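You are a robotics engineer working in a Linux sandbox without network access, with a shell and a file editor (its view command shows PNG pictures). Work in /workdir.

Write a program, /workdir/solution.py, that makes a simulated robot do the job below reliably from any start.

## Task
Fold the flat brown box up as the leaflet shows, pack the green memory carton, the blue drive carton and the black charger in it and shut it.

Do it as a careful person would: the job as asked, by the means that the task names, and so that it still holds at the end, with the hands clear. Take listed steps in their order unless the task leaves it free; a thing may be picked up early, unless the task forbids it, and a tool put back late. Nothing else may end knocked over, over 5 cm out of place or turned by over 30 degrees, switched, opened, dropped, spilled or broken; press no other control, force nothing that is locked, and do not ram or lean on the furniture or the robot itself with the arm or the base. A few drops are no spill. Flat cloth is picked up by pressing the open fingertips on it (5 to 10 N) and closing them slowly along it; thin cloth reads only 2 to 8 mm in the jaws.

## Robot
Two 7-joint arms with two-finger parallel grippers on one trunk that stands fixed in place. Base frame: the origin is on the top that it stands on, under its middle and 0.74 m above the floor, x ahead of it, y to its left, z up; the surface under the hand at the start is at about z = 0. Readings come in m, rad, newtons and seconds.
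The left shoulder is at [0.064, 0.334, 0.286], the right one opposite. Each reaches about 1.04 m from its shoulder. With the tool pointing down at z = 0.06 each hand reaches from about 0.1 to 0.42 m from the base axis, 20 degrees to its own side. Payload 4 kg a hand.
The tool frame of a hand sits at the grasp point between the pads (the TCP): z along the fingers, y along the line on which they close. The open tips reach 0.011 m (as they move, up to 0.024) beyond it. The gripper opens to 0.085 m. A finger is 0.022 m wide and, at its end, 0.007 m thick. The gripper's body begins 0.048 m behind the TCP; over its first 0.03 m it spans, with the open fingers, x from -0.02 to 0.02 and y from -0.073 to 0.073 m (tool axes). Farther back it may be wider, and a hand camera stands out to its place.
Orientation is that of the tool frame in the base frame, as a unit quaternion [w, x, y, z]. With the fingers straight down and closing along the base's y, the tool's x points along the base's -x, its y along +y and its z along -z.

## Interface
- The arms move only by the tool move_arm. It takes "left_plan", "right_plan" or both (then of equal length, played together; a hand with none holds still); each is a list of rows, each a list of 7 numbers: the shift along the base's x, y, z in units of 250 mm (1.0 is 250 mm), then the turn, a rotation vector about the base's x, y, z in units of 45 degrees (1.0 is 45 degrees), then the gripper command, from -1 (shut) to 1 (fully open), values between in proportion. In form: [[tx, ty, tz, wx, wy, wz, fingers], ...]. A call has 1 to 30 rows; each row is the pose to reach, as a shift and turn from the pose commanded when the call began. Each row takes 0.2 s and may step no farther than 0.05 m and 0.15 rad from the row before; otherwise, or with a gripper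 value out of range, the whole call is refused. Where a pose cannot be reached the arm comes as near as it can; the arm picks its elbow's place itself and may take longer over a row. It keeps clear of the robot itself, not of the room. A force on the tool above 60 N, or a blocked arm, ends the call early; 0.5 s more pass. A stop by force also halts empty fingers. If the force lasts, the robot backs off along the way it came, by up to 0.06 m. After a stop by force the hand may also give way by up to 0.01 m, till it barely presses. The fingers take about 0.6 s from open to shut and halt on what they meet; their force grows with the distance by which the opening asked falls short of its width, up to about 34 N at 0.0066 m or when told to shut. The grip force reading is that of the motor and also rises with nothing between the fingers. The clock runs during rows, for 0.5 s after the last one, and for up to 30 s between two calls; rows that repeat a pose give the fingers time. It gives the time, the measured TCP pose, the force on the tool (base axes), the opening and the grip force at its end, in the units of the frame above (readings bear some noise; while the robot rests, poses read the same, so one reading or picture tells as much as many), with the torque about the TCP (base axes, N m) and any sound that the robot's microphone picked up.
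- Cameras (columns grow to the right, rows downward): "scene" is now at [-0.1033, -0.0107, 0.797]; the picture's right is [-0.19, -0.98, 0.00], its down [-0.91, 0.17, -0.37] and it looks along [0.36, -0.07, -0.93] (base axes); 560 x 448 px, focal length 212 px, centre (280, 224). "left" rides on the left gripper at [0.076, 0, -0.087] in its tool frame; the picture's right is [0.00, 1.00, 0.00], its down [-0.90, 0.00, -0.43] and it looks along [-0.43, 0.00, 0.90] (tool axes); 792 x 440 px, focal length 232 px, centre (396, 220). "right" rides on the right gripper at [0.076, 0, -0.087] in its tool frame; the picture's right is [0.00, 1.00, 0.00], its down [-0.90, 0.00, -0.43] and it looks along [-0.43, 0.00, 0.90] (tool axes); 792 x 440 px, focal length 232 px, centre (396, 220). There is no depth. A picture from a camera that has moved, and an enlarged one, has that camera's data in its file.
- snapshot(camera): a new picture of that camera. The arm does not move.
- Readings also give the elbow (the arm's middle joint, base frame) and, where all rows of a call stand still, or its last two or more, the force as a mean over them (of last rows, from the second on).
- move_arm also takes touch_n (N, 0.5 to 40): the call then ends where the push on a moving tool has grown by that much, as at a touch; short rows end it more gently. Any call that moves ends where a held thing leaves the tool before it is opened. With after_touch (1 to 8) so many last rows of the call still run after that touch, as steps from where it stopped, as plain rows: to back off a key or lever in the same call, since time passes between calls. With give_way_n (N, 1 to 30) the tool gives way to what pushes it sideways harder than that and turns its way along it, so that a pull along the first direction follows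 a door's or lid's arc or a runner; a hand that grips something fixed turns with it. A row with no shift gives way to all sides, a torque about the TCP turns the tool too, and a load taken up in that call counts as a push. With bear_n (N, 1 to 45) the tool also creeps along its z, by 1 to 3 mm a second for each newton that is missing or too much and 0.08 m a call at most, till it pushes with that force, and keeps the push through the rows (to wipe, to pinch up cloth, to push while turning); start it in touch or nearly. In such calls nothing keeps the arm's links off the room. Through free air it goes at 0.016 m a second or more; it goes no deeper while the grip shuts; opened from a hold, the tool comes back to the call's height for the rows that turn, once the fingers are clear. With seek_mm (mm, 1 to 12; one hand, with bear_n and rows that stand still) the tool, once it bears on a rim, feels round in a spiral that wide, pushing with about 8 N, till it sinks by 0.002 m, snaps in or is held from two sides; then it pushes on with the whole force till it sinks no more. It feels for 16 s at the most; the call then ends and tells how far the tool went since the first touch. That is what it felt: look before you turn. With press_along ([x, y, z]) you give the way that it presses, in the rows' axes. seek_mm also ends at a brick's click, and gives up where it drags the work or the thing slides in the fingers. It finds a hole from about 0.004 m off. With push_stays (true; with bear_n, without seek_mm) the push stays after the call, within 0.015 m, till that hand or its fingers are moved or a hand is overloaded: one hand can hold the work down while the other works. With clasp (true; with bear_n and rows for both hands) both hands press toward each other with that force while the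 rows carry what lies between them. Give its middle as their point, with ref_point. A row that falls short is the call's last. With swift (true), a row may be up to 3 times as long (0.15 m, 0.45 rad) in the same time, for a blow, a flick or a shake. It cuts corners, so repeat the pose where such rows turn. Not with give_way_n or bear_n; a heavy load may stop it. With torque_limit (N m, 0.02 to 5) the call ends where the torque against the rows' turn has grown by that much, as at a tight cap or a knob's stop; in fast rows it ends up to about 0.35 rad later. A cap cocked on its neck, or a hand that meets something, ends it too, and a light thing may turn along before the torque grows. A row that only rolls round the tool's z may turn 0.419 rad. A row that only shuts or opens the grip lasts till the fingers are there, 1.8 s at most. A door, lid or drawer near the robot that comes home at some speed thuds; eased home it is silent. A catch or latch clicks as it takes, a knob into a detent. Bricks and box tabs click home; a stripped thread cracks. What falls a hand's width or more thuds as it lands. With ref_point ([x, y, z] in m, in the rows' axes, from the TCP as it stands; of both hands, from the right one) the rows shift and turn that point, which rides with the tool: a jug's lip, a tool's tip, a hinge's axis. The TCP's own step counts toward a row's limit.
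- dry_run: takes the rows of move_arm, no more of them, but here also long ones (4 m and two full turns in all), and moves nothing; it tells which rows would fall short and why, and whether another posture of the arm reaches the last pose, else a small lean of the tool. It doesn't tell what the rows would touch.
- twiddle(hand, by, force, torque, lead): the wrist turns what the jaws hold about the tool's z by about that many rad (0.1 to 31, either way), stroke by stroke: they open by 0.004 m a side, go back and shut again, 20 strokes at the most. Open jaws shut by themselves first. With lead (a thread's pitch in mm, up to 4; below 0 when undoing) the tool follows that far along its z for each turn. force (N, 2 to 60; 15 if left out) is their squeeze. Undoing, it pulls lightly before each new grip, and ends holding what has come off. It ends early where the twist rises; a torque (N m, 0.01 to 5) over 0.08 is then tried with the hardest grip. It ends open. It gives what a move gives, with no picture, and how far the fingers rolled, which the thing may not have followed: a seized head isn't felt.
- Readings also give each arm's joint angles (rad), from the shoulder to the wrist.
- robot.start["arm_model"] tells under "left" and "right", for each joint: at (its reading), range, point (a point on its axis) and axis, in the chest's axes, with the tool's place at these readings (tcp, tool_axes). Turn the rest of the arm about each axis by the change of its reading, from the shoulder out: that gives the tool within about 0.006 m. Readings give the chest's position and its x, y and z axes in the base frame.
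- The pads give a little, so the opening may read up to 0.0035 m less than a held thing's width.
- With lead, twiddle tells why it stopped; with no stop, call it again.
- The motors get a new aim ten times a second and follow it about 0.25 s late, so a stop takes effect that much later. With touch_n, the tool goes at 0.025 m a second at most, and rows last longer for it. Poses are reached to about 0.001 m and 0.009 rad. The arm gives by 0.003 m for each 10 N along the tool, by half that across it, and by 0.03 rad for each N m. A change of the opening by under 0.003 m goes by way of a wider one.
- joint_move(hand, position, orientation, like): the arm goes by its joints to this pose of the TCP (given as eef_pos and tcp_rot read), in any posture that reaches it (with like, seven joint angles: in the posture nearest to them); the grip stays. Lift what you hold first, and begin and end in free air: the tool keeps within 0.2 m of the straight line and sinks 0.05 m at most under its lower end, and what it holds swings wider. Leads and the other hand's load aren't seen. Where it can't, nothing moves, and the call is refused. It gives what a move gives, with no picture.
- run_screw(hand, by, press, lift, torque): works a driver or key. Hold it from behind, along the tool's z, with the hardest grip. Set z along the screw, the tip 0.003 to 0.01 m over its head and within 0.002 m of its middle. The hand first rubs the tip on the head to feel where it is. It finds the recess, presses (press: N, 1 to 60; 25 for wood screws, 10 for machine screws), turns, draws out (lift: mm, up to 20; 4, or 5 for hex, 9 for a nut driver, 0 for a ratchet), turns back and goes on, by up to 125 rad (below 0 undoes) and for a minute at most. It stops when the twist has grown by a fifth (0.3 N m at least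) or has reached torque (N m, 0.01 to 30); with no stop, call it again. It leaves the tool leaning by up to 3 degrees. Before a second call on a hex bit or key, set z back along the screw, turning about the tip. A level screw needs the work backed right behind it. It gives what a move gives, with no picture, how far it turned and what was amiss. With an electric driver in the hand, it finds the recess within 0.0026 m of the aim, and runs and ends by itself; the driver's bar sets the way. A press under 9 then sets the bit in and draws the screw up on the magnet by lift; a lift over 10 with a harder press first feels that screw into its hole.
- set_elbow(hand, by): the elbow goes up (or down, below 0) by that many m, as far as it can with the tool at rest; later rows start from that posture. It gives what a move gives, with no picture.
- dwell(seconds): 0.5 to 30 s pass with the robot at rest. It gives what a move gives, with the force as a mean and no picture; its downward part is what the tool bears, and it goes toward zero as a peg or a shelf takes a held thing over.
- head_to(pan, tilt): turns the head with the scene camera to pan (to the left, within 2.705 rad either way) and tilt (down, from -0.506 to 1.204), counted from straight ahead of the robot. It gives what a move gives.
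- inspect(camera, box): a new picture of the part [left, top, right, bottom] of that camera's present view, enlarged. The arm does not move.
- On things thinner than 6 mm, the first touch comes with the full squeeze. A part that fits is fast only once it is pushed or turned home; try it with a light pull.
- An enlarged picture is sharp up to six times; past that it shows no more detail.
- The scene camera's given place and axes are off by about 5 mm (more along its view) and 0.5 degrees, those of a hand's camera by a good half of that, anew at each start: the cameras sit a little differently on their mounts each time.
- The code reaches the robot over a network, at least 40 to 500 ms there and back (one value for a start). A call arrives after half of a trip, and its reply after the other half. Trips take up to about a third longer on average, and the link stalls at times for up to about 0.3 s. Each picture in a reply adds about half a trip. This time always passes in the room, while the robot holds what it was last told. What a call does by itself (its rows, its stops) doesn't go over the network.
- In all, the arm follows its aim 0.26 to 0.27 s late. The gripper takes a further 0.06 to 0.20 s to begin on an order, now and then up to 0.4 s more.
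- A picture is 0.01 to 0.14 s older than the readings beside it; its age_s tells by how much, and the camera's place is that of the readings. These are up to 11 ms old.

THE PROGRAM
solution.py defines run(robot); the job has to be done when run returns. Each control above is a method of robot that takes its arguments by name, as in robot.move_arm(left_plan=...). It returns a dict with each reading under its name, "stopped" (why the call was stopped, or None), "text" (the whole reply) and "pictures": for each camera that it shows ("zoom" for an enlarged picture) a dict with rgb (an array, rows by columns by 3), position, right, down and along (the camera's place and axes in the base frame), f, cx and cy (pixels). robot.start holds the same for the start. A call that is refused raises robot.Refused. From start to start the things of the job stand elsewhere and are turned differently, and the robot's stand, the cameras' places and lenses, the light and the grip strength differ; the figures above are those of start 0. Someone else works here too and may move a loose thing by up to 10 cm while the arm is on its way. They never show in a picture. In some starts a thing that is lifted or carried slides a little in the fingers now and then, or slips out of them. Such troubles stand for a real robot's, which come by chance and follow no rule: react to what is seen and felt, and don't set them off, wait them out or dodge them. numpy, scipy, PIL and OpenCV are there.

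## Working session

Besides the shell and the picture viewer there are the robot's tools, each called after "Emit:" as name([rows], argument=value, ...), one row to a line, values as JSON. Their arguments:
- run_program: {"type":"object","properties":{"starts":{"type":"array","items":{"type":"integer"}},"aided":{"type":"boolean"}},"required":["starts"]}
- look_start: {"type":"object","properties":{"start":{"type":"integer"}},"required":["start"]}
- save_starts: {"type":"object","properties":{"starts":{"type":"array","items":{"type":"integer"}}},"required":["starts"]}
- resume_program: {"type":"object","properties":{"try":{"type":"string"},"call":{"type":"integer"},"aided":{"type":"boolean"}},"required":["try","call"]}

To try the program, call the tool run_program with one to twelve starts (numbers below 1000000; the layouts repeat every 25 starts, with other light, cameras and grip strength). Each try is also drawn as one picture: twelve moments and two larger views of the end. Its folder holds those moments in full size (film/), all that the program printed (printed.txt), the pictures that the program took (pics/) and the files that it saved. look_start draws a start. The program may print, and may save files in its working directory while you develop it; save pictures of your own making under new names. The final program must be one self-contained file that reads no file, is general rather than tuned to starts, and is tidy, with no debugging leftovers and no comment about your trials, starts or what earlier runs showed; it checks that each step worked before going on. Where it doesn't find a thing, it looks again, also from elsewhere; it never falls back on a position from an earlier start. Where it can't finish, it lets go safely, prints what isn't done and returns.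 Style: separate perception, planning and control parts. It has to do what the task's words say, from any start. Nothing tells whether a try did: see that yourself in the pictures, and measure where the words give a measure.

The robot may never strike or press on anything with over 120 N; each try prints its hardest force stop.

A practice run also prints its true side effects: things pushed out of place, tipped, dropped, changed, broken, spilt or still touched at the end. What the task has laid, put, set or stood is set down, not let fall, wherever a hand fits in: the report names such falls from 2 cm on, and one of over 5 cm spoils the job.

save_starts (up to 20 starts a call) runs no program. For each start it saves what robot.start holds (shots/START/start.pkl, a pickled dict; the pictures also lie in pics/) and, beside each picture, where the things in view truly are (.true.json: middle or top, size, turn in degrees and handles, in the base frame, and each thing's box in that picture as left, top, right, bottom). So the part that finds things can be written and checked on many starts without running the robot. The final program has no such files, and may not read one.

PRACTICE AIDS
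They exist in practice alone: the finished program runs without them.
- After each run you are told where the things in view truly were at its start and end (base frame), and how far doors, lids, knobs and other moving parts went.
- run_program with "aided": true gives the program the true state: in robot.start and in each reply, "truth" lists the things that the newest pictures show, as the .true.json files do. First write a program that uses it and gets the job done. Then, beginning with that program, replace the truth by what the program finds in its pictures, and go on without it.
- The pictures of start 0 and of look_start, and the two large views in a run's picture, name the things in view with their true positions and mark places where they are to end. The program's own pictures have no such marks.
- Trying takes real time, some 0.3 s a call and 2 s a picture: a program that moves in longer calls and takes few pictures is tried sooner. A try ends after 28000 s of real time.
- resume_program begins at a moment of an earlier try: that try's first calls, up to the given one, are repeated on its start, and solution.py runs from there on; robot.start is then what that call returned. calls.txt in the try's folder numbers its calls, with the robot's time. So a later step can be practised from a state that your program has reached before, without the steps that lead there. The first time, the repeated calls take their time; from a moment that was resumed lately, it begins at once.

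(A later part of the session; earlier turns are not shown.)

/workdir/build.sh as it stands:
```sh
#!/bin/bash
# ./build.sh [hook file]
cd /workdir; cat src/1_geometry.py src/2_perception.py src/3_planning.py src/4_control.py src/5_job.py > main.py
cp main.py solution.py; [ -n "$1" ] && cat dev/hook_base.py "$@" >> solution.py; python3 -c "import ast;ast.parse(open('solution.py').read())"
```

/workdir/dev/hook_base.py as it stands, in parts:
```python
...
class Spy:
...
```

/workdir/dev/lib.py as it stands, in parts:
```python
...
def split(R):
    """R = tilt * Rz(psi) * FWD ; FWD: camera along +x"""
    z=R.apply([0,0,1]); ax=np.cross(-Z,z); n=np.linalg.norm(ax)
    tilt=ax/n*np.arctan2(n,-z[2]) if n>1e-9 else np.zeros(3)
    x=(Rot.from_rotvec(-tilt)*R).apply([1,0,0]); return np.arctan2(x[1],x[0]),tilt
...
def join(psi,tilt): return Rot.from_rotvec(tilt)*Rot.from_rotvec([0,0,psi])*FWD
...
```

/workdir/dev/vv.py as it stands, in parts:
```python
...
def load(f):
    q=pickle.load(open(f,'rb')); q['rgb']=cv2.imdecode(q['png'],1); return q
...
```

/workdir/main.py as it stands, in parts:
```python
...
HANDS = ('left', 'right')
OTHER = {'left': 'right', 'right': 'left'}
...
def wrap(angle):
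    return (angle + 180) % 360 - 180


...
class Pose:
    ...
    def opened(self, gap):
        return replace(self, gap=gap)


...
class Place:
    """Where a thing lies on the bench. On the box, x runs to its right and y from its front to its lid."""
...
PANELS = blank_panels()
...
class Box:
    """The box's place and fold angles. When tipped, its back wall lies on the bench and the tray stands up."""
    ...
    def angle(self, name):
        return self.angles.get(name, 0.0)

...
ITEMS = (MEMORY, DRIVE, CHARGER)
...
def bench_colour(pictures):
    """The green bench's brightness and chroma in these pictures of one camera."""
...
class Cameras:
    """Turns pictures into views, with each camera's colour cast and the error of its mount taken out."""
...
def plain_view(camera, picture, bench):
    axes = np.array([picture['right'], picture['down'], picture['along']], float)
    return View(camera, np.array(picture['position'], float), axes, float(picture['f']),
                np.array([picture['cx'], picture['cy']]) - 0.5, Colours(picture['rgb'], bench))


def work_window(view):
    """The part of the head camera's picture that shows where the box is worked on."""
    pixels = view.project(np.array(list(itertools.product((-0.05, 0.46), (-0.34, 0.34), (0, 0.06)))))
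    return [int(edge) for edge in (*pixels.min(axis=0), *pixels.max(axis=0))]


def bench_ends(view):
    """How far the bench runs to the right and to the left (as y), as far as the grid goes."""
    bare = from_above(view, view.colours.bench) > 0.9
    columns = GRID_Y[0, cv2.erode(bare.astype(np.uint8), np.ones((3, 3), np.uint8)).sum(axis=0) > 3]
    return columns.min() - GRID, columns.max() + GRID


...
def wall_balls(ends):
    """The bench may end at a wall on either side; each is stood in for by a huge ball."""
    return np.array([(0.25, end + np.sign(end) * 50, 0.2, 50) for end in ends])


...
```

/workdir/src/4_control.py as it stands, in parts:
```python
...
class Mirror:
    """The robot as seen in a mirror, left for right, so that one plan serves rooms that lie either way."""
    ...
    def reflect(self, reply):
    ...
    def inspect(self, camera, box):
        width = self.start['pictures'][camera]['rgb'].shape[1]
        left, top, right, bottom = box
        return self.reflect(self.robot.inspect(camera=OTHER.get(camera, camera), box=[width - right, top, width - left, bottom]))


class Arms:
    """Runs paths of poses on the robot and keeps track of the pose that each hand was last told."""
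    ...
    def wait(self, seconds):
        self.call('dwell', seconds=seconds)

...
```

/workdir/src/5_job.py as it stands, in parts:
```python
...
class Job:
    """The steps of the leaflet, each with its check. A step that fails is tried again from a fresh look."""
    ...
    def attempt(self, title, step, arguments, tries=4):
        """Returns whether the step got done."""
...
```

```bash
cd /workdir && cat src/4_control.py
```

```text
# ======================================================================================================
# Control: moving the arms and taking pictures
# ======================================================================================================

class Mirror:
    """The robot as seen in a mirror, left for right, so that one plan serves rooms that lie either way."""
    FLIP = np.array([1, -1, 1])

    def __init__(self, robot, reading):
        self.robot, self.Refused = robot, robot.Refused
        self.start = self.reflect(reading)

    def reflect(self, reply):
        image = dict(reply)
        for hand, other in OTHER.items():
            if f'{other}_eef_pos' in reply:
                image.update({f'{hand}_{key}': reply[f'{other}_{key}'] for key in ('finger_gap', 'joint angles')})
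                image.update({f'{hand}_{key}': self.FLIP * reply[f'{other}_{key}']
                              for key in ('eef_pos', 'ft_force', 'elbow')})
                image[f'{hand}_tcp_rot'] = np.array([1, -1, 1, -1]) * reply[f'{other}_tcp_rot']
        image['pictures'] = {OTHER.get(camera, camera): self.reflect_picture(picture)
                             for camera, picture in reply.get('pictures', {}).items()}
        return image

    def reflect_picture(self, picture):
        rgb = np.ascontiguousarray(picture['rgb'][:, ::-1])
        return {**picture, 'rgb': rgb, 'cx': rgb.shape[1] - picture['cx'], 'right': -self.FLIP * picture['right'],
                **{key: self.FLIP * picture[key] for key in ('position', 'down', 'along')}}

    def move_arm(self, **arguments):
        plans = {f'{OTHER[hand]}_plan': (np.array(arguments.pop(f'{hand}_plan')) * (1, -1, 1, -1, 1, -1, 1)).tolist()
                 for hand in HANDS if f'{hand}_plan' in arguments}
        return self.reflect(self.robot.move_arm(**plans, **arguments))

    def joint_move(self, hand, position, orientation, like):
        return self.reflect(self.robot.joint_move(hand=OTHER[hand], position=(self.FLIP * position).tolist(),
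                                                  orientation=(np.array([1, -1, 1, -1]) * orientation).tolist(), like=like))

    def dwell(self, seconds):
        return self.reflect(self.robot.dwell(seconds=seconds))

    def snapshot(self, camera):
        return self.reflect(self.robot.snapshot(camera=OTHER.get(camera, camera)))

    def inspect(self, camera, box):
        width = self.start['pictures'][camera]['rgb'].shape[1]
        left, top, right, bottom = box
        return self.reflect(self.robot.inspect(camera=OTHER.get(camera, camera), box=[width - right, top, width - left, bottom]))


class Arms:
    """Runs paths of poses on the robot and keeps track of the pose that each hand was last told."""

    def __init__(self, robot):
        self.robot = robot
        self.reading = robot.start
        self.sounds = []
        self.aim = {hand: self.measured(hand) for hand in HANDS}

    def call(self, control, **arguments):
        try:
            reply = getattr(self.robot, control)(**arguments)
        except self.robot.Refused as refusal:
            raise Trouble(f'{control} was refused: {refusal}') from refusal
        self.reading = {**self.reading, **reply, 'pictures': self.robot.start['pictures']}
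        self.sounds += re.findall(r'\w+', str(reply.get('heard') or ''))
        return reply

    def measured(self, hand):
        w, x, y, z = self.reading[f'{hand}_tcp_rot']
        return Pose(np.array(self.reading[f'{hand}_eef_pos']), Rotation.from_quat([x, y, z, w]), self.gap(hand))

    def gap(self, hand):
        return self.reading[f'{hand}_finger_gap']

    def force(self, hand):
        return np.array(self.reading[f'{hand}_ft_force'])

    def wait(self, seconds):
        self.call('dwell', seconds=seconds)

    def steady_force(self, hand):
        self.wait(0.6)
        return self.force(hand)

    def take_bearings(self, hand):
        """Count further moves from where the hand really is."""
        self.aim[hand] = self.measured(hand).opened(self.aim[hand].gap)

    def rows(self, hand, path):
        start = self.aim[hand]
        return [[*map(float, (pose.pos - start.pos) / 0.25),
                 *map(float, (pose.rot * start.rot.inv()).as_rotvec() / (np.pi / 4)),
                 float(np.clip(2 * pose.gap / FULL_GAP - 1, -1, 1))] for pose in path]

    def play(self, paths, **options):
        """Run one path a hand, together. Returns whether a touch, if one was asked for, ended them early."""
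        length = max(map(len, paths.values()))
        paths = {hand: path + path[-1:] * (length - len(path)) for hand, path in paths.items()}
        done, restarts = 0, 0
        while done < length:
            part = {hand: path[done:done + 30] for hand, path in paths.items()}
            plans = {f'{hand}_plan': self.rows(hand, path) for hand, path in part.items()}
            stopped = self.call('move_arm', **plans, **options)['stopped']
            for hand, path in part.items():
                self.aim[hand] = path[-1]
                if stopped or 'bear_n' in options:
                    self.take_bearings(hand)
            if not stopped:
                done += 30
            elif 'left the tool' in stopped and restarts < 8:
                row = re.search(r'row (\d+)', stopped)
                done += max(int(row.group(1)) - 1, 0) if row else 0
                paths = {hand: path[:done] + straight_path(self.aim[hand], path[done:done + 1], 0.045, 8)
                         + path[done + 1:] for hand, path in paths.items()}
                length = max(map(len, paths.values()))
                paths = {hand: path + path[-1:] * (length - len(path)) for hand, path in paths.items()}
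                restarts += 1
            elif 'touch_n' in options:
                return True
            else:
                raise Trouble(f'a move was stopped: {stopped}')
        return False

    def move(self, hand, *targets, step=0.045, swing=8, **options):
        """Go through the targets along straight lines."""
        return self.play({hand: straight_path(self.aim[hand], targets, step, swing)}, **options)

    def travel(self, **targets):
        """Take each named hand through its list of targets in free air, and check that it got there."""
        self.play({hand: travel_path(hand, self.aim[hand], self.reading[f'{hand}_joint angles'][6], poses)
                   for hand, poses in targets.items()})
        for hand, poses in targets.items():
            self.take_bearings(hand)
            reached = self.aim[hand]
            off, turned = np.linalg.norm(reached.pos - poses[-1].pos), (reached.rot * poses[-1].rot.inv()).magnitude()
            if off > 0.02 or turned > 0.12:
                raise Trouble(f'the {hand} hand did not get to its place')

    def come_over(self, hand, pose, height):
        """Cross to the pose at a safe height and come down to it."""
        self.travel(**{hand: [self.aim[hand].at_least(height), pose.at_least(height), pose]})

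    def grip(self, hand, gap):
        self.move(hand, self.aim[hand].opened(gap))

    def lift(self, hand, by):
        self.move(hand, self.aim[hand].raised(by))
        self.take_bearings(hand)

    def go_to_rest(self, height):
        """Take the hands up to the height, then to their rest poses."""
        away = [hand for hand in HANDS if np.linalg.norm(self.aim[hand].pos - rest_pose(hand).pos) > 0.005]
        if away:
            self.travel(**{hand: [self.aim[hand].at_least(height), rest_pose(hand)] for hand in away})
        for hand in away:
            pose = self.aim[hand]
            if elbow_swing(hand, pose, np.array(self.reading[f'{hand}_elbow'])) > 0.06:
                x, y, z, w = pose.rot.as_quat().tolist()
                self.call('joint_move', hand=hand, position=pose.pos.tolist(), orientation=[w, x, y, z], like=REST_JOINTS)
                self.take_bearings(hand)

    def press(self, hand, pose, force, height):
        """Press the shut fingers down at the pose and keep the push while the other hand works."""
        self.come_over(hand, pose.raised(0.012), height)
        touched = self.move(hand, pose.raised(-0.006), step=0.003, touch_n=4)
        if not touched or self.aim[hand].pos[2] > pose.pos[2] + 0.007:
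            raise Trouble(f'the {hand} hand did not find the card where it meant to hold it')
        self.move(hand, self.aim[hand], bear_n=force, push_stays=True, press_along=[0, 0, -1])

    def picture(self, camera, window=None):
        if window is None:
            return self.call('snapshot', camera=camera)['pictures'][camera]
        return self.call('inspect', camera=camera, box=window)['pictures']['zoom']
```

```bash
cd /workdir && cat src/5_job.py
```

```text
# ======================================================================================================
# The job
# ======================================================================================================

SIDES = [side_name(side, 'side') for side in (-1, 1)]
WINGS = [side_name(side, 'lid wing') for side in (-1, 1)]
FRONT = ['front wall', 'wall top', 'inner wall']


class Job:
    """The steps of the leaflet, each with its check. A step that fails is tried again from a fresh look."""

    def __init__(self, robot):
        self.arms = Arms(robot)
        self.cameras = self.window = self.walls = self.box = None
        self.views = []
        self.places = {}
        self.latched = False

    def steps(self):
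        steps = [('look round', self.face_the_room, ()),
                 ('find the flat box', self.survey, ()),
                 ('bring the blank within reach', self.bring_blank, ())]
        steps += [(f'fold up the {side_name(side, "side")}', self.fold_side, (side,)) for side in (1, -1)]
        steps += [(f'fold in the {ear_name(side, end)}', self.fold_ear, (side, end))
                  for side in (1, -1) for end in (-1, 1)]
        steps += [('raise the front wall', self.raise_front, ()),
                  ('roll the inner wall over and latch it', self.latch_front, ()),
                  ('fold up the back wall', self.fold_back_wall, ())]
        steps += [(f'fold the {name}', self.fold_lid_part, (name,)) for name in (*WINGS[::-1], 'lid flap')]
        steps += [('stand the box on its base', self.stand_tray, ())]
        steps += [(f'pack the {item.name}', self.pack, (item,)) for item in ITEMS]
        return steps + [('shut the lid', self.shut_lid, ())]

    def attempt(self, title, step, arguments, tries=4):
        """Returns whether the step got done."""
        for _ in range(tries):
            try:
                step(*arguments)
                return True
            except Trouble as trouble:
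                print(f'{title}: {trouble}')
                self.let_go()
        return False

    def run(self):
        steps = self.steps()
        for index, (title, step, arguments) in enumerate(steps):
            if not self.attempt(title, step, arguments):
                print('Not done: ' + '; '.join(title for title, _, _ in steps[index:]) + '.')
                return
        print('The box is folded, packed and shut.')

    # ---- looking

    def safe_height(self):
        top = self.box.outline_points()[:, 2].max() if self.box else 0.15
        return max(top + 0.05, 0.10)

    def view(self, camera):
        return self.cameras.view(camera, self.arms.picture(camera))

    def overview(self):
        return self.cameras.view('scene', self.arms.picture('scene', self.window))

    def look(self, *free):
        """From the rest poses, find the box's place and the named angles anew."""
        self.arms.go_to_rest(self.safe_height())
        self.views = [self.overview()] + [self.view(hand) for hand in HANDS]
        self.box = track_box(self.views, self.box, free)

    def fresh_look(self, *free):
        if not self.views:
            self.look(*free)
        self.views = []

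    def confirm_box(self, *hands):
        """Check that the box still lies where the plan has it."""
        seen = track_box([self.overview()] + [self.view(hand) for hand in hands], self.box, ())
        distance, turned = seen.place.strays(self.box.place)
        if distance > 5 or turned > 2.5:
            raise Trouble('the box has moved')

    def require(self, name, least, most=120):
        if not least <= self.box.angle(name) <= most:
            raise Trouble(f'the {name} stands at {self.box.angle(name):.0f} degrees')

    def face_the_room(self):
        """Aim the head at the work. The front of the box needs room on the right: if that is scarce, mirror all."""
        self.arms.go_to_rest(0.0)
        self.arms.call('head_to', pan=0.0, tilt=1.15)
        for _ in range(2):
            picture = self.arms.picture('scene')
            view = plain_view('scene', picture, bench_colour([picture]))
            ends = bench_ends(view)
            if sum(ends) < 0.02:
                break
            self.arms = Arms(Mirror(self.arms.robot, self.arms.reading))
        self.window, self.walls = work_window(view), wall_balls(ends)

    def survey(self):
        """Find the blank, and calibrate the cameras on it from several sides."""
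        arms = self.arms
        arms.go_to_rest(0.0)
        pictures = [('scene', arms.picture('scene', self.window))] + [(hand, arms.picture(hand)) for hand in HANDS]
        for hand in HANDS:
            arms.travel(**{hand: viewpoints(hand)[:1]})
            pictures.append((hand, arms.picture(hand)))
            arms.go_to_rest(0.0)
        self.cameras = Cameras(pictures)
        self.box = self.cameras.blank
        self.views = [self.cameras.view(*pair) for pair in pictures]

    def locate(self, item, views):
        """Find the item in the views, or else from other viewpoints."""
        place = find_item(views, item)
        for index, hand in itertools.product((2, 1, 0), HANDS):
            if not place:
                self.arms.go_to_rest(self.safe_height())
                self.arms.travel(**{hand: [viewpoints(hand)[index].at_least(self.safe_height())]})
                place = find_item([self.view(hand)], item)
        if not place:
            raise Trouble(f'the {item.name} is nowhere to be seen')
        self.places[item] = place
        return place

    # ---- letting go

    def let_go(self):
        """Open what is gripped, back off along the fingers and go to rest."""
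        arms = self.arms
        self.views = []
        for hand in HANDS:
            try:
                arms.take_bearings(hand)
                if arms.aim[hand].pos[2] < 0.2:
                    if arms.gap(hand) > 0.001:
                        arms.grip(hand, arms.gap(hand) + 0.016)
                    arms.move(hand, arms.aim[hand].backed(0.05), step=0.02)
                    arms.take_bearings(hand)
            except Trouble as trouble:
                print(f'letting go: {trouble}')
        try:
            arms.go_to_rest(self.safe_height())
        except Trouble as trouble:
            print(f'letting go: {trouble}')

    # ---- moving the items

    def transfer(self, item, goals, most_lean, depth, floor, carry_height):
        """Pick the item up and set it down at one of the goals."""
        arms, place = self.arms, self.places[item]
        others = [item_balls(other, at) for other, at in self.places.items() if other is not item]
        obstacles = np.concatenate([self.walls, card_balls(self.box), *others])
        hand, grasp, goal = plan_transfer(item, place, goals, obstacles, self.walls, most_lean, depth, floor)
        arms.come_over(hand, grasp.pose(place, play=36).raised(0.06), self.safe_height())
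        seen = find_item([self.view(hand)], item)
        if seen:
            seen = replace(seen, yaw=place.yaw + wrap(2 * (seen.yaw - place.yaw)) / 2)
        if not seen or seen.strays(place)[0] > 12 or seen.strays(place)[1] > 10:
            raise Trouble(f'the {item.name} has moved')
        arms.move(hand, grasp.pose(seen, play=22).raised(depth / 1000 + 0.012))
        if arms.move(hand, grasp.pose(seen, play=22), step=0.005, touch_n=5):
            raise Trouble(f'the fingers came down on something by the {item.name}')
        arms.grip(hand, 0.0)
        self.check_holding(hand, item)
        target = replace(grasp, side_lean=0).pose(goal, floor).opened(0.0)
        arms.travel(**{hand: [arms.aim[hand].raised(carry_height), target.raised(carry_height - floor / 1000)]})
        self.check_holding(hand, item)
        arms.move(hand, target.raised(-0.006), step=0.005, touch_n=3)
        landed = arms.aim[hand].pos[2] - target.pos[2]
        if landed > 0.016:
            raise Trouble(f'the {item.name} came down on something')
        arms.grip(hand, (item.width + 9) / 1000)
        arms.lift(hand, 0.06)
        self.places[item] = goal

    def check_holding(self, hand, item):
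        if abs(1000 * self.arms.gap(hand) - item.width + 1.5) > 4:
            raise Trouble(f'the {item.name} is not in the fingers')

    def clear_the_way(self):
        """Park every item that lies where the box or the hands will need room."""
        for _ in range(2 * len(ITEMS)):
            if not self.views:
                self.look()
            views = self.views
            blocking = [item for item in ITEMS if is_in_the_way(item, self.locate(item, views), self.box)]
            if not blocking:
                return
            item = max(blocking, key=lambda item: self.places[item].x + 0.5 * abs(self.places[item].y))
            place = self.places[item]
            bench = BenchMap(views, self.box, self.places, item)
            goals = {hand: parking_places(bench, item, place, hand) for hand in HANDS}
            self.views = []
            self.transfer(item, goals, most_lean=48, depth=item.height - 4, floor=0.0, carry_height=0.04)
        raise Trouble('items still lie in the way')

    def pack(self, item):
        self.fresh_look('back wall', 'lid')
        self.look('back wall', 'lid')
        place = self.locate(item, self.views)
        self.views = []
        slot = self.box.place.point(item.slot, SLOT_Y)
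        goals = [(0.0, Place(slot[0], slot[1], self.box.place.yaw))]
        height = self.safe_height() - 0.03 if place.y > self.box.place.y else 0.07
        self.transfer(item, {hand: goals for hand in HANDS}, most_lean=20, depth=PACKING_DEPTH, floor=CARD,
                      carry_height=height)

    # ---- moving the box

    def slide_blank(self, goal):
        """Take the flat blank between the two hands, by its edges, and slide it to the goal."""
        arms, places = self.arms, places_between(self.box.place, goal, pitch=3)
        edges = plan_clasp(places)
        arms.travel(**{hand: [edges[hand](places[0], 10).raised(0.08)] for hand in HANDS})
        self.confirm_box(*HANDS)
        for place, off, up, step in ((places[0], 10, 0.01, 0.045), (places[0], 10, 0, 0.004), (places[0], -2.5, 0, 0.004)):
            arms.play({hand: straight_path(arms.aim[hand], [edges[hand](place, off).raised(up)], step, 8) for hand in HANDS})
        arms.play({hand: [edges[hand](place, -2.5) for place in places] for hand in HANDS})
        arms.play({hand: [edges[hand](goal, off) for off in (1, 5, 9)] for hand in HANDS})
        self.box = replace(self.box, place=goal)

    def slide_by_pinch(self, hand, path, goal):
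        """Pinch a standing wall at the first pose of the path and slide the box along it."""
        arms, jaws = self.arms, path[0].opened(0.04)
        arms.come_over(hand, jaws.raised(0.06), self.safe_height())
        self.confirm_box(OTHER[hand])
        if arms.move(hand, jaws, step=0.005, touch_n=6):
            raise Trouble('the fingers came down on the wall')
        arms.grip(hand, 0.0)
        arms.move(hand, *path[1:])
        arms.grip(hand, 0.04)
        arms.lift(hand, 0.06)
        self.box = replace(self.box, place=goal)

    def is_at(self, station, slack=12):
        distance, turned = self.box.place.strays(station)
        return distance < slack and turned < slack / 2

    def bring_box(self, station):
        """Bring the part-folded box to the station, by a wall that already stands."""
        for _ in range(3):
            if self.is_at(station):
                return
            self.clear_the_way()
            self.views = []
            start = self.box.place
            swing = wrap(station.yaw - start.yaw)
            places = places_between(start, station, swing % 360 if swing < -120 else swing)
            if self.latched and abs(swing) < 30:
                hand, path = 'right', [front_jaws(place, RIM_MIDDLE, 22, 0, 0.0) for place in places]
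            else:
                hand, path = plan_carry(self.box, 1, places)
            self.slide_by_pinch(hand, path, station)
            self.look(*[name for name in SIDES if self.box.angle(name) > 45 and not self.latched])
        raise Trouble('the box did not follow the hand')

    def bring_blank(self):
        for _ in range(4):
            self.clear_the_way()
            station = SIDES_STATION if sin(self.box.place.yaw) > 0 else TURNING_STATION
            if self.is_at(station):
                return
            self.views = []
            self.slide_blank(station)
        raise Trouble('the blank did not follow the hands')

    # ---- folding

    def hold(self, hand, pose, force):
        self.views = []
        self.arms.press(hand, pose, force, self.safe_height())
        self.confirm_box(OTHER[hand])

    def wedge(self, hand, pusher, length, force, angle=0.0):
        """Push the fingers against the free edge of a panel till it will ride up; returns the radius reached."""
        arms, low = self.arms, max((length - 10) * sin(angle) - 4, -0.5)
        arms.come_over(hand, pusher.at(length + 8, low + 7), self.safe_height())
        arms.move(hand, pusher.at(length + 8, low), step=0.003)
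        idle = arms.steady_force(hand) @ pusher.out
        radius = length - 3
        while radius > length - 16:
            arms.move(hand, pusher.at(radius * cos(angle), low), step=0.003)
            push = arms.steady_force(hand) @ pusher.out - idle
            if push > force - 1.5:
                return radius
            radius -= min(4, (force - push) / 2.5)
        if angle < 20:
            raise Trouble('the fingers did not meet the edge of the card')
        return length - 10

    def fold_panel(self, hand, pusher, name, length, force, top, seconds):
        """Swing a panel that lies on the bench up and past upright, and hold it there so that the crease sets."""
        arms, start = self.arms, max(self.box.angle(name), 0.0)
        radius = self.wedge(hand, pusher, length, force, start)
        near = min(radius, length - 8)

        def arc(angle):
            return pusher.behind(angle, np.interp(angle, (55, 90), (radius, near)))

        rising = [pusher.wedging(angle, radius) for angle in (2, 4, 7, 10, 14, 18, 22, 26, 30, 35, 40, 45, 50, 55)
                  if angle > start]
        arms.move(hand, *rising, *map(arc, np.linspace(max(start, 60), top, 16)))
        arms.wait(seconds)
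        arms.move(hand, *map(arc, np.linspace(top, 50, 9)))
        arms.lift(hand, 0.06)
        arms.lift(OTHER[hand], 0.06)
        self.box = self.box.folded({name: top - 60})
        self.look(name)

    def fold_side(self, side):
        name = side_name(side, 'side')
        self.fresh_look(name)
        if side < 0:
            self.bring_box(SIDES_STATION)
        if self.box.angle(name) < 74:
            hand, pusher, hold = plan_side_fold(self.box.place, side)
            self.hold(OTHER[hand], hold, 35)
            self.fold_panel(hand, pusher, name, SIDE_LENGTH, force=12, top=140, seconds=10)
        self.require(name, 70)

    def fold_ear(self, side, end):
        arms, name, top = self.arms, ear_name(side, end), 150
        self.fresh_look(name)
        self.bring_box(SIDES_STATION)
        hand, at, hold = plan_ear_fold(self.box, side, end, top)
        self.hold(OTHER[hand], hold, 20)
        arms.come_over(hand, at(-35), self.safe_height())
        arms.move(hand, *map(at, np.linspace(-28, top, 20)))
        arms.wait(5)
        arms.move(hand, *map(at, np.linspace(top, 55, 10)))
        arms.lift(hand, 0.07)
        arms.lift(OTHER[hand], 0.07)
        self.box = self.box.folded({name: 85})
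        self.look(name, side_name(side, 'side'))
        self.require(name, 70)

    def hold_base(self):
        place = self.box.place
        rot = attitude(place.axis(0, 1), (place.axis(1, 0), 8), (place.axis(0, 1), 28))
        self.hold('left', tips_on(place.point(35, 28, CARD), rot), 35)

    def raise_front(self):
        """Curl the tip of the front up, scoop it into the jaws and lift it about the front crease."""
        arms = self.arms
        self.fresh_look(*FRONT)
        self.bring_box(FRONT_STATION)
        place = self.box.place
        self.hold_base()
        pusher = Pusher(place.point(0, -115.3), place.axis(0, -1), FRONT_LEAN)
        radius = self.wedge('right', pusher, 46.2, 8)
        arms.move('right', *(pusher.wedging(angle, radius) for angle in np.linspace(3, 52, 17)))
        arms.wait(2)
        arms.move('right', pusher.at(58, 32), pusher.at(58, 70), step=0.01)

        def jaws(wall, tilt, gap, back=0.0):
            y, z = -WALL_CREASE - 48.8 * cos(wall), CARD / 2 + 48.8 * sin(wall)
            return front_jaws(place, y - 24.5 * sin(tilt) - back, z + 24.5 * cos(tilt), tilt, gap)

        arms.travel(right=[jaws(0, 38, 0.042, back=36).raised(0.06)])
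        arms.move('right', jaws(0, 38, 0.042, back=36), step=0.015)
        arms.move('right', jaws(0, 38, 0.042), step=0.008)
        arms.grip('right', 0.0)
        arms.move('right', *(jaws(wall, 38 * (1 - wall / 85), 0.0) for wall in np.linspace(0, 97, 22)))
        arms.wait(6)
        arms.move('right', *(jaws(wall, min(90 - wall, 25), 0.0) for wall in np.linspace(95, 55, 8)))
        arms.grip('right', 0.03)
        arms.move('right', arms.aim['right'].backed(0.05))
        arms.lift('left', 0.06)
        self.box = self.box.folded({'front wall': 52, 'wall top': 10, 'inner wall': 10})
        self.look(*FRONT)
        self.require('front wall', 35)

    def latch_front(self):
        """Bend the inner wall over the ears, squeeze it against the front wall and press its tabs home."""
        arms = self.arms
        self.fresh_look(*FRONT)
        place = self.box.place
        self.hold_base()

        def finger(y, z):
            return front_jaws(place, y - 6.5 * cos(22), z - 6.5 * sin(22), 22, 0.0)

        arms.come_over('right', finger(-145, 66), self.safe_height())
        arms.move('right', finger(-90, 72), step=0.01)
        bend = ((-60, 76), (-45, 73), (-40, 66), (-42, 58), (-45, 52), (-47, 46), (-50, 41))
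        arms.move('right', *(finger(y, z) for y, z in bend), step=0.004)
        arms.wait(4)
        arms.move('right', *(finger(y, z) for y, z in ((-52, 62), (-75, 85), (-110, 100), (-140, 100))), step=0.012)

        gap = 0.04
        arms.travel(right=[outer_pad(place, -140, 69, 48, gap), outer_pad(place, -140, 29, 48, gap)])
        walls = [(-WALL_CREASE - 36 * cos(wall) - 1.5 * sin(wall), 1.5 + 36 * sin(wall) - 1.5 * cos(wall), 48)
                 for wall in (55, 75, 91)]
        roll = [(-110, 29, 48), *walls] + [(-67, z, tilt) for z, tilt in
                                           ((36, 30), (36, 15), (36, 5), (27, 5), (20, 3), (14, 0), (8, 0))]
        arms.move('right', *(outer_pad(place, *way, gap) for way in roll), step=0.005, swing=4)
        for z, gap in ((8, 0.03), (13, 0.03), (13, 0.022), (16, 0.022), (16, 0.014)):
            arms.move('right', outer_pad(place, -67, z, 0, gap), step=0.006)
        for z, gap in ((18, 0.014), (20, 0.01), (22, 0.01)):
            arms.move('right', outer_pad(place, -67, z, 0, gap).opened(0.0), step=0.006)
        arms.wait(2)
        if arms.gap('right') > 0.013:
            raise Trouble('the inner wall did not come up against the front wall')
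        arms.grip('right', 0.03)
        arms.lift('right', 0.06)

        arms.move('right', front_jaws(place, RIM_MIDDLE, 70, 0, 0.0))
        arms.take_bearings('right')
        for z in np.arange(54, 35, -3):
            arms.move('right', front_jaws(place, RIM_MIDDLE, z, 0, 0.0), step=0.003)
            if arms.force('right')[2] > 24:
                break
        arms.lift('right', 0.05)
        arms.lift('left', 0.06)
        self.box = self.box.folded(dict.fromkeys(FRONT + SIDES + [ear_name(side, -1) for side in (-1, 1)], 90))
        self.look('front wall')
        if arms.sounds.count('click') < 2:
            raise Trouble('the tabs did not click home')
        self.require('front wall', 84)
        self.latched = True

    def pinch_tray(self, tipped_by):
        arms, jaws = self.arms, tray_pinch(self.box.place, tipped_by, 0.04)
        arms.come_over('right', jaws.backed(0.06), self.safe_height())
        arms.move('right', jaws, step=0.015)
        arms.grip('right', 0.0)

    def release_tray(self):
        self.arms.grip('right', 0.04)
        self.arms.move('right', self.arms.aim['right'].backed(0.055))

    def fold_back_wall(self):
        """With the lid held down, roll the tray up about the back crease. It stays tipped, the lid on the bench."""
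        arms = self.arms
        self.fresh_look('back wall')
        self.bring_box(LID_STATION)
        place = self.box.place
        path = [tray_pinch(place, angle, 0.0) for angle in np.linspace(0, 94, 15)]
        points = [place.point(-30, 190, CARD), place.point(-45, 200, CARD)]
        self.hold('left', plan_hold('left', points, hand_balls(path)), 25)
        self.pinch_tray(0)
        arms.move('right', *path)
        arms.wait(8)
        arms.move('right', *(tray_pinch(place, angle, 0.0) for angle in np.linspace(90, 50, 7)))
        self.release_tray()
        arms.lift('left', 0.06)
        self.box = replace(self.box.folded({'back wall': 43}), tipped=True)
        self.look('back wall')
        self.require('back wall', 25)

    def fold_lid_part(self, name):
        self.fresh_look(name)
        place = self.box.place
        right, back = place.axis(1, 0), place.axis(0, 1)
        hand, pusher, spot, rot = {
            WINGS[1]: ('right', Pusher(place.point(WING_CREASE, 186), right), (-40, 200), attitude(-back, (back, 10))),
            WINGS[0]: ('left', Pusher(place.point(-WING_CREASE, 195), -right, camera=-1), (50, 185),
                       attitude(right, (right, 20), (back, -12))),
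            'lid flap': ('left', Pusher(place.point(0, FLAP_CREASE), back, -12), (20, 150),
                         attitude(right, (right, 12), (back, -10)))}[name]
        length, force, top, least, most = ((FLAP_LENGTH, 16, 125, 45, 75) if name == 'lid flap'
                                           else (WING_LENGTH, 10, 158, 82, 110))
        self.hold(OTHER[hand], tips_on(place.point(*spot, CARD), rot), 35)
        self.fold_panel(hand, pusher, name, length, force, top, seconds=6)
        self.require(name, least, most)

    def stand_tray(self):
        self.fresh_look('back wall')
        tipped_by = self.box.angle('back wall')
        self.pinch_tray(tipped_by)
        self.arms.move('right', *(tray_pinch(self.box.place, angle, 0.0) for angle in np.linspace(tipped_by, 0, 9)))
        self.release_tray()
        self.box = replace(self.box, tipped=False)
        self.look('back wall', 'lid')

    def shut_lid(self):
        """The left hand swings the lid over; the right holds the rim, then steers the flap in behind it."""
        arms = self.arms
        self.fresh_look('back wall', 'lid')
        place = self.box.place
        right, back = place.axis(1, 0), place.axis(0, 1)
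        self.hold('right', tips_on(place.point(10, -68, RIM_HEIGHT), attitude(right, (right, 17), (back, -25))), 15)
        pusher = Pusher(place.point(-5, WALL_CREASE), back, -8)

        def on_lid(angle, radius=62):
            return pusher.behind(angle, radius, pivot_height=46.8, tilt=np.interp(angle, (90, 150), (0, 15)))

        arms.come_over('left', pusher.at(160, 100), self.safe_height())
        arms.move('left', *(pusher.behind(angle, 155) for angle in np.linspace(45, 90, 10)),
                  *(on_lid(angle, 105) for angle in np.linspace(95, 125, 7)))
        arms.move('right', arms.aim['right'].raised(0.02), arms.aim['right'].raised(0.02).shifted(-0.06 * back))
        arms.take_bearings('right')
        guide = Pusher(place.point(5, 0), -back, 12)
        arms.travel(right=[guide.at(125, 90, 12), guide.at(105, 54, 12)])
        arms.move('left', on_lid(133, 105), on_lid(140, 105))
        arms.move('left', on_lid(140), step=0.005)
        arms.move('left', *map(on_lid, np.linspace(140, 165, 11)))
        for out, angle in ((80, 165), (74, 165), (68, 164), (62, 163), (57, 163), (53, 163), (53, 166), (53, 170), (53, 174)):
            arms.play({'right': straight_path(arms.aim['right'], [guide.at(out, 54, 12)], 0.003, 8),
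                       'left': [on_lid(angle)]})
        arms.move('right', guide.at(80, 58, 12), guide.at(120, 100, 12), step=0.01)
        arms.move('left', *map(on_lid, (178, 182, 186)), step=0.002)
        arms.wait(8)
        arms.move('left', arms.aim['left'].raised(0.02), step=0.004)
        self.box = self.box.folded({'back wall': 90, 'lid': 90, 'lid flap': 87})
        self.look('back wall', 'lid')
        self.require('lid', 84)


def run(robot):
    Job(robot).run()
```

```bash
cd /workdir && cat dev/hook_base.py dev/hook_survey.py dev/vv.py && cat /tmp/t1.py && ls runs | tail -5 && ls runs/050_start1 runs/050_start1/v
```

```text
# ---------------- dev hooks
import pickle, os, time
np.set_printoptions(precision=3,suppress=True,linewidth=200)
class Spy:
    def __init__(s,robot):
        s._r=robot; s.start=robot.start; s.Refused=robot.Refused; s.n=0; s.T={}; s.k=0; s.step=''
        s.note(robot.start)
    def note(s,r):
        if 'left_eef_pos' in r: s.last=r
        for t in r.get('truth',[]) or []: s.T[t['name'].replace('flat brown box ','')]=t
    def __getattr__(s,name):
        def f(**kw):
            s.n+=1
            r=getattr(s._r,name)(**kw); s.note(r)
            if name in('snapshot','inspect'):
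                p=list(r['pictures'].values())[0]; q={k:v for k,v in p.items() if k!='rgb'}
                q['png']=cv2.imencode('.png',p['rgb'])[1]; q['camera']=kw['camera']; q['truth']=dict(s.T); q['step']=s.step; q['call']=s.n
                q['hands']={h:(s.last[h+'_eef_pos'],s.last[h+'_tcp_rot'],s.last[h+'_finger_gap']) for h in HANDS}
                os.makedirs('v',exist_ok=True); pickle.dump(q,open('v/%04d.pkl'%s.n,'wb'))
            return r
        return f
def run(robot):
    spy=Spy(robot); j=Job(spy); Cameras.calibrate=lambda s,p:None; Job.locate=lambda *a:None
    j.survey(); print(j.cameras.work_window, spy.n)
import sys,pickle,cv2,numpy as np,glob
def load(f):
    q=pickle.load(open(f,'rb')); q['rgb']=cv2.imdecode(q['png'],1); return q
def sheet(ims,nc,w,out='/tmp/v.png'):
    ims=[cv2.resize(i,(w,int(w*i.shape[0]/i.shape[1])),interpolation=cv2.INTER_AREA) for i in ims]
    rows=[]
    for k in range(0,len(ims),nc):
        r=ims[k:k+nc]; h=max(i.shape[0] for i in r); R=np.zeros((h,w*nc,3),'u1')
        for j,i in enumerate(r): R[:i.shape[0],j*w:(j+1)*w]=i
        rows.append(R)
    cv2.imwrite(out,np.vstack(rows)[...,::-1])
if __name__=='__main__':
    sheet([load(f)['rgb'] for f in sys.argv[3:]],int(sys.argv[1]),int(sys.argv[2]))
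import sys; sys.path.insert(0,'/workdir'); sys.path.insert(0,'/workdir/dev')
from main import *
import pickle,json,glob,time
for s in range(25):
    r=pickle.load(open(f'shots/{s}/start.pkl','rb')); T={t['name']:t for f in glob.glob(f'shots/{s}/pics/*.true.json') for t in json.load(open(f))['things']}
    V=[]
    for c,p in r['pictures'].items():
        try: V.append(plain_view(c,p,bench_colour([p])))
        except Trouble: pass
    v=[x for x in V if x.camera=='scene'][0]; t0=time.time(); b=find_blank(v); t=T['flat brown box']
    o=[]
    for it in ITEMS:
        for w in V:
            for m,pl in item_sightings(w,it,0):
                tt=T.get(it.name); o.append('%s/%s %.2f %s'%(it.name[:3],w.camera[0],m,'?' if not tt else '%.0f,%.0f'%(1000*np.hypot(pl.x-tt['centre'][0],pl.y-tt['centre'][1]),wrap(2*(pl.yaw-tt['yaw']))/2)))
    print(s,'%.0f %.0f'%b.place.strays(Place(*t['centre'][:2],t['yaw'])),np.round(bench_ends(v),2),'%.1fs'%(time.time()-t0),*o,sep=' | ')
049_start4
049_start8
050_start1
051_start1
052_start1
runs/050_start1:
calls.txt
film
film.png
pics
printed.txt
solution.py
v

runs/050_start1/v:
0003.pkl
0004.pkl
0005.pkl
0006.pkl
0008.pkl
0010.pkl
0013.pkl
```

```bash
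cd /workdir && python3 -c "
import json,pickle
d=json.load(open('shots/7/pics/000_scene.true.json'))
print(json.dumps(d)[:5000])
"; ls shots/7/pics
```

```text
{"time_s": 0.0, "things": [{"name": "flat brown box", "centre": [0.209, 0.06, 0.002], "size": [0.203, 0.133, 0.003], "yaw": 96.0, "tilt": 0, "foot_top_z": [0.0, 0.003], "box": [248, 203, 308, 241]}, {"name": "green memory carton", "centre": [0.183, -0.207, 0.009], "size": [0.04, 0.084, 0.018], "yaw": -156.0, "tilt": 0, "foot_top_z": [0.0, 0.018], "box": [342, 230, 371, 248]}, {"name": "flat brown box inside", "top": [0.207, 0.06, 0.003], "size": [0.176, 0.096], "yaw": 96.0}, {"name": "blue drive carton", "centre": [0.061, -0.209, 0.009], "size": [0.036, 0.092, 0.018], "yaw": -80.0, "tilt": 0, "foot_top_z": [0.0, 0.018], "box": [347, 261, 364, 291]}, {"name": "black charger", "centre": [0.19, 0.451, 0.012], "size": [0.042, 0.09, 0.024], "yaw": -146.0, "tilt": 0, "foot_top_z": [0.0, 0.024], "box": [165, 199, 183, 213]}, {"name": "flat brown box left front ear", "centre": [0.313, -0.053, 0.002], "handles": [[0.334, -0.042, 0.002]], "moves": "turns", "axis": [0.1, -0.99, 0.0], "pivot": [0.285, -0.057, 0.002], "now": -0.0, "shut_open": [90.0, 0.0], "box": [309, 192, 320, 207]}, {"name": "flat brown box inner wall", "centre": [0.349, 0.075, 0.002], "handles": [[0.363, 0.077, 0.002]], "moves": "turns", "axis": [0.1, -0.99, 0.0], "pivot": [0.327, 0.073, 0.002], "now": -0.0, "shut_open": [90.0, 0.0], "box": [254, 180, 307, 193]}, {"name": "flat brown box wall top", "centre": [0.324, 0.072, 0.002], "moves": "turns", "axis": [0.1, -0.99, 0.0], "pivot": [0.32, 0.072, 0.002], "now": -0.0, "shut_open": [90.0, 0.0], "box": [253, 190, 307, 194]}, {"name": "flat brown box left side", "centre": [0.222, -0.063, 0.002], "moves": "turns",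 "axis": [-0.99, -0.1, 0.0], "pivot": [0.22, -0.041, 0.002], "now": 0.0, "shut_open": [90.0, 0.0], "box": [308, 206, 321, 241]}, {"name": "flat brown box front wall", "centre": [0.298, 0.07, 0.002], "moves": "turns", "axis": [0.1, -0.99, 0.0], "pivot": [0.275, 0.067, 0.002], "now": -0.0, "shut_open": [90.0, 0.0], "box": [251, 192, 309, 206]}, {"name": "flat brown box right front ear", "centre": [0.287, 0.193, 0.002], "handles": [[0.31, 0.191, 0.002]], "moves": "turns", "axis": [0.1, -0.99, 0.0], "pivot": [0.259, 0.191, 0.002], "now": -0.0, "shut_open": [90.0, 0.0], "box": [240, 189, 252, 204]}]}
000_left.json
000_left.png
000_left.true.json
000_right.json
000_right.png
000_right.true.json
000_scene.json
000_scene.png
000_scene.true.json
```

```bash
cd /workdir && python3 - <<'E'
import re
p='src/4_control.py'; s=open(p).read()
s=s.replace("""        width = self.start['pictures'][camera]['rgb'].shape[1]
        left, top, right, bottom = box
        return self.reflect(self.robot.inspect(camera=OTHER.get(camera, camera), box=[width - right, top, width - left, bottom]))
""","""        \"\"\"The box is in the pixels of the real picture.\"\"\"
        return self.reflect(self.robot.inspect(camera=OTHER.get(camera, camera), box=box))
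""")
s=s.replace("self.reading = {**self.reading, **reply, 'pictures': self.robot.start['pictures']}","self.reading = {**self.reading, **reply}")
open(p,'w').write(s)
p='src/5_job.py'; s=open(p).read()
s=s.replace("""        for _ in range(2):
            picture = self.arms.picture('scene')
            view = plain_view('scene', picture, bench_colour([picture]))
            ends = bench_ends(view)
            if sum(ends) < 0.02:
                break
            self.arms = Arms(Mirror(self.arms.robot, self.arms.reading))
        self.window, self.walls = work_window(view), wall_balls(ends)
""","""        picture = self.arms.picture('scene')
        view = plain_view('scene', picture, bench_colour([picture]))
        right_end, left_end = bench_ends(view)
        if left_end + right_end > 0.02:
            self.arms = Arms(Mirror(self.arms.robot, self.arms.reading))
            right_end, left_end = -left_end, -right_end
        self.window, self.walls = work_window(view), wall_balls((right_end, left_end))
""")
open(p,'w').write(s)
E
cat > dev/hook_job.py <<'E'

RESUME=None
STOP=None
exec(open('/workdir/dev/cfg.py').read())
def truth_box(spy,mir):
    T=spy.T; t=T.get('flat brown box')
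    if not t: return None,{}
    pl=Place(t['centre'][0],-t['centre'][1] if mir else t['centre'][1],180-t['yaw'] if mir else t['yaw'])
    sw=lambda n: n.replace('left','#').replace('right','left').replace('#','right') if mir else n
    return pl,{sw(n):v['now'] for n,v in T.items() if 'now' in v and sw(n) in PANELS},t.get('tilt',0)
def ab(n): return ''.join(w[0] for w in n.split())
def report(j,spy,free=()):
    mir=isinstance(j.arms.robot,Mirror); r=truth_box(spy,mir); b=j.box
    o='  #%d look (%.0f,%.0f,%.1f)'%(spy.n,b.place.x*1000,b.place.y*1000,b.place.yaw)
    if r[0]:
        if not b.tipped: o+=' err %.1f,%.1f,%.1f'%(1000*(b.place.x-r[0].x),1000*(b.place.y-r[0].y),wrap(b.place.yaw-r[0].yaw))
        o+=''.join(' %s %.0f/%.0f'%(ab(n),b.angle(n),r[1].get(n,np.nan)) for n in PANELS if n in free or abs(b.angle(n)-r[1].get(n,b.angle(n)))>9)
        if r[2]: o+=' tilt %s'%r[2]
    else: o+=''.join(' %s %.0f'%(ab(n),b.angle(n)) for n in free)
    print(o)
def dump_state(j):
    b=j.box; c=j.cameras
    d={k:v for k,v in vars(j).items() if k not in('arms','box','cameras','views','places')}
    return dict(mir=isinstance(j.arms.robot,Mirror),sounds=j.arms.sounds,gaps={h:j.arms.aim[h].gap for h in HANDS},rest=d,
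      box=b and (b.place.x,b.place.y,b.place.yaw,b.angles,b.tipped),cam=c and (c.bench,c.errors),
      places={i.name:(p.x,p.y,p.yaw) for i,p in j.places.items()})
def load_state(j,spy,s):
    if s['mir']: j.arms=Arms(Mirror(spy,spy.start))
    j.arms.sounds=s['sounds']; vars(j).update(s['rest'])
    for h in HANDS: j.arms.aim[h]=j.arms.aim[h].opened(s['gaps'][h])
    if s['box']: j.box=Box(Place(*s['box'][:3]),*s['box'][3:])
    if s['cam']: j.cameras=Cameras.__new__(Cameras); j.cameras.bench,j.cameras.errors=s['cam']
    j.places={i:Place(*s['places'][i.name]) for i in ITEMS if i.name in s['places']}
def run(robot):
    import traceback
    spy=Spy(robot); j=Job(spy); first=0
    if RESUME:
        s=pickle.load(open('/workdir/runs/%s/state/%02d.pkl'%RESUME,'rb')); load_state(j,spy,s); first=RESUME[1]; spy.n=s['n']; spy.T=s['T']
    look=Job.look
    def spy_look(self,*free,**kw):
        r=look(self,*free,**kw); report(self,spy,free); spy.tag(dump_state(self),free); return r
    Job.look=spy_look
    os.makedirs('state',exist_ok=True); t0=time.time()
    steps=j.steps()
    for k,(title,step,args) in enumerate(steps):
        if k<first: continue
        j.arms.wait(0.5)
        pickle.dump({**dump_state(j),'n':spy.n,'T':spy.T},open('state/%02d.pkl'%k,'wb'))
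        print('[%d] #%d t%.0f r%.0f %s'%(k,spy.n,spy.last['time_s'],time.time()-t0,title[-24:])); spy.step=title
        if STOP is not None and k>=STOP: return
        try:
            if not j.attempt(title,step,args,*([TRIES] if TRIES else [])): print('FAILED at',k); return
        except Exception: print(traceback.format_exc()[-900:]); return
        if k==1: report(j,spy); print({c:np.round(e,1).tolist() for c,e in j.cameras.errors.items()})
    print('DONE t%.0f'%spy.last['time_s'])
E
cat >> dev/hook_base.py <<'E'
    def tag(s,state,free):
        pickle.dump((state,free,dict(s.T)),open('v/%04d.look'%s.n,'wb'))
E
echo "TRIES=1; STOP=5" > dev/cfg.py
./build.sh dev/hook_job.py && python3 - <<'E'
import sys; sys.path.insert(0,'/workdir'); sys.path.insert(0,'/workdir/dev')
from main import *
import vv,glob,time
P=[vv.load(f) for f in sorted(glob.glob('/workdir/runs/050_start1/v/*.pkl'))]
for p in P: print(p['camera'],p['rgb'].shape,p['f'],p['call'])
t=P[-1]['truth']['flat brown box']
pics=[(p['camera'],p) for p in P[1:]]
t0=time.time(); c=Cameras(pics); print(time.time()-t0,c.blank.place,t['centre'],t['yaw']); print({k:np.round(v,2) for k,v in c.errors.items()})
E
```

```text
scene (448, 560, 3) 216.9 3
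scene (448, 560, 3) 589.6 4
left (440, 792, 3) 231.7 5
right (440, 792, 3) 231.7 6
left (440, 792, 3) 231.7 8
left (440, 792, 3) 231.7 10
right (440, 792, 3) 231.7 13
2.078336000442505 Place(x=np.float64(0.0884253152368033), y=np.float64(0.16070117564608735), yaw=np.float64(-87.77877402951763)) [0.088, 0.159, 0.002] -88.0
{'left': array([-0.02,  1.94,  3.68, -0.22,  0.3 , -0.2 ]), 'right': array([-3.26, -0.56, -2.87, -0.03,  0.76,  0.32]), 'scene': array([-1.46,  1.95,  7.96, -0.21, -0.28, -0.37])}
```

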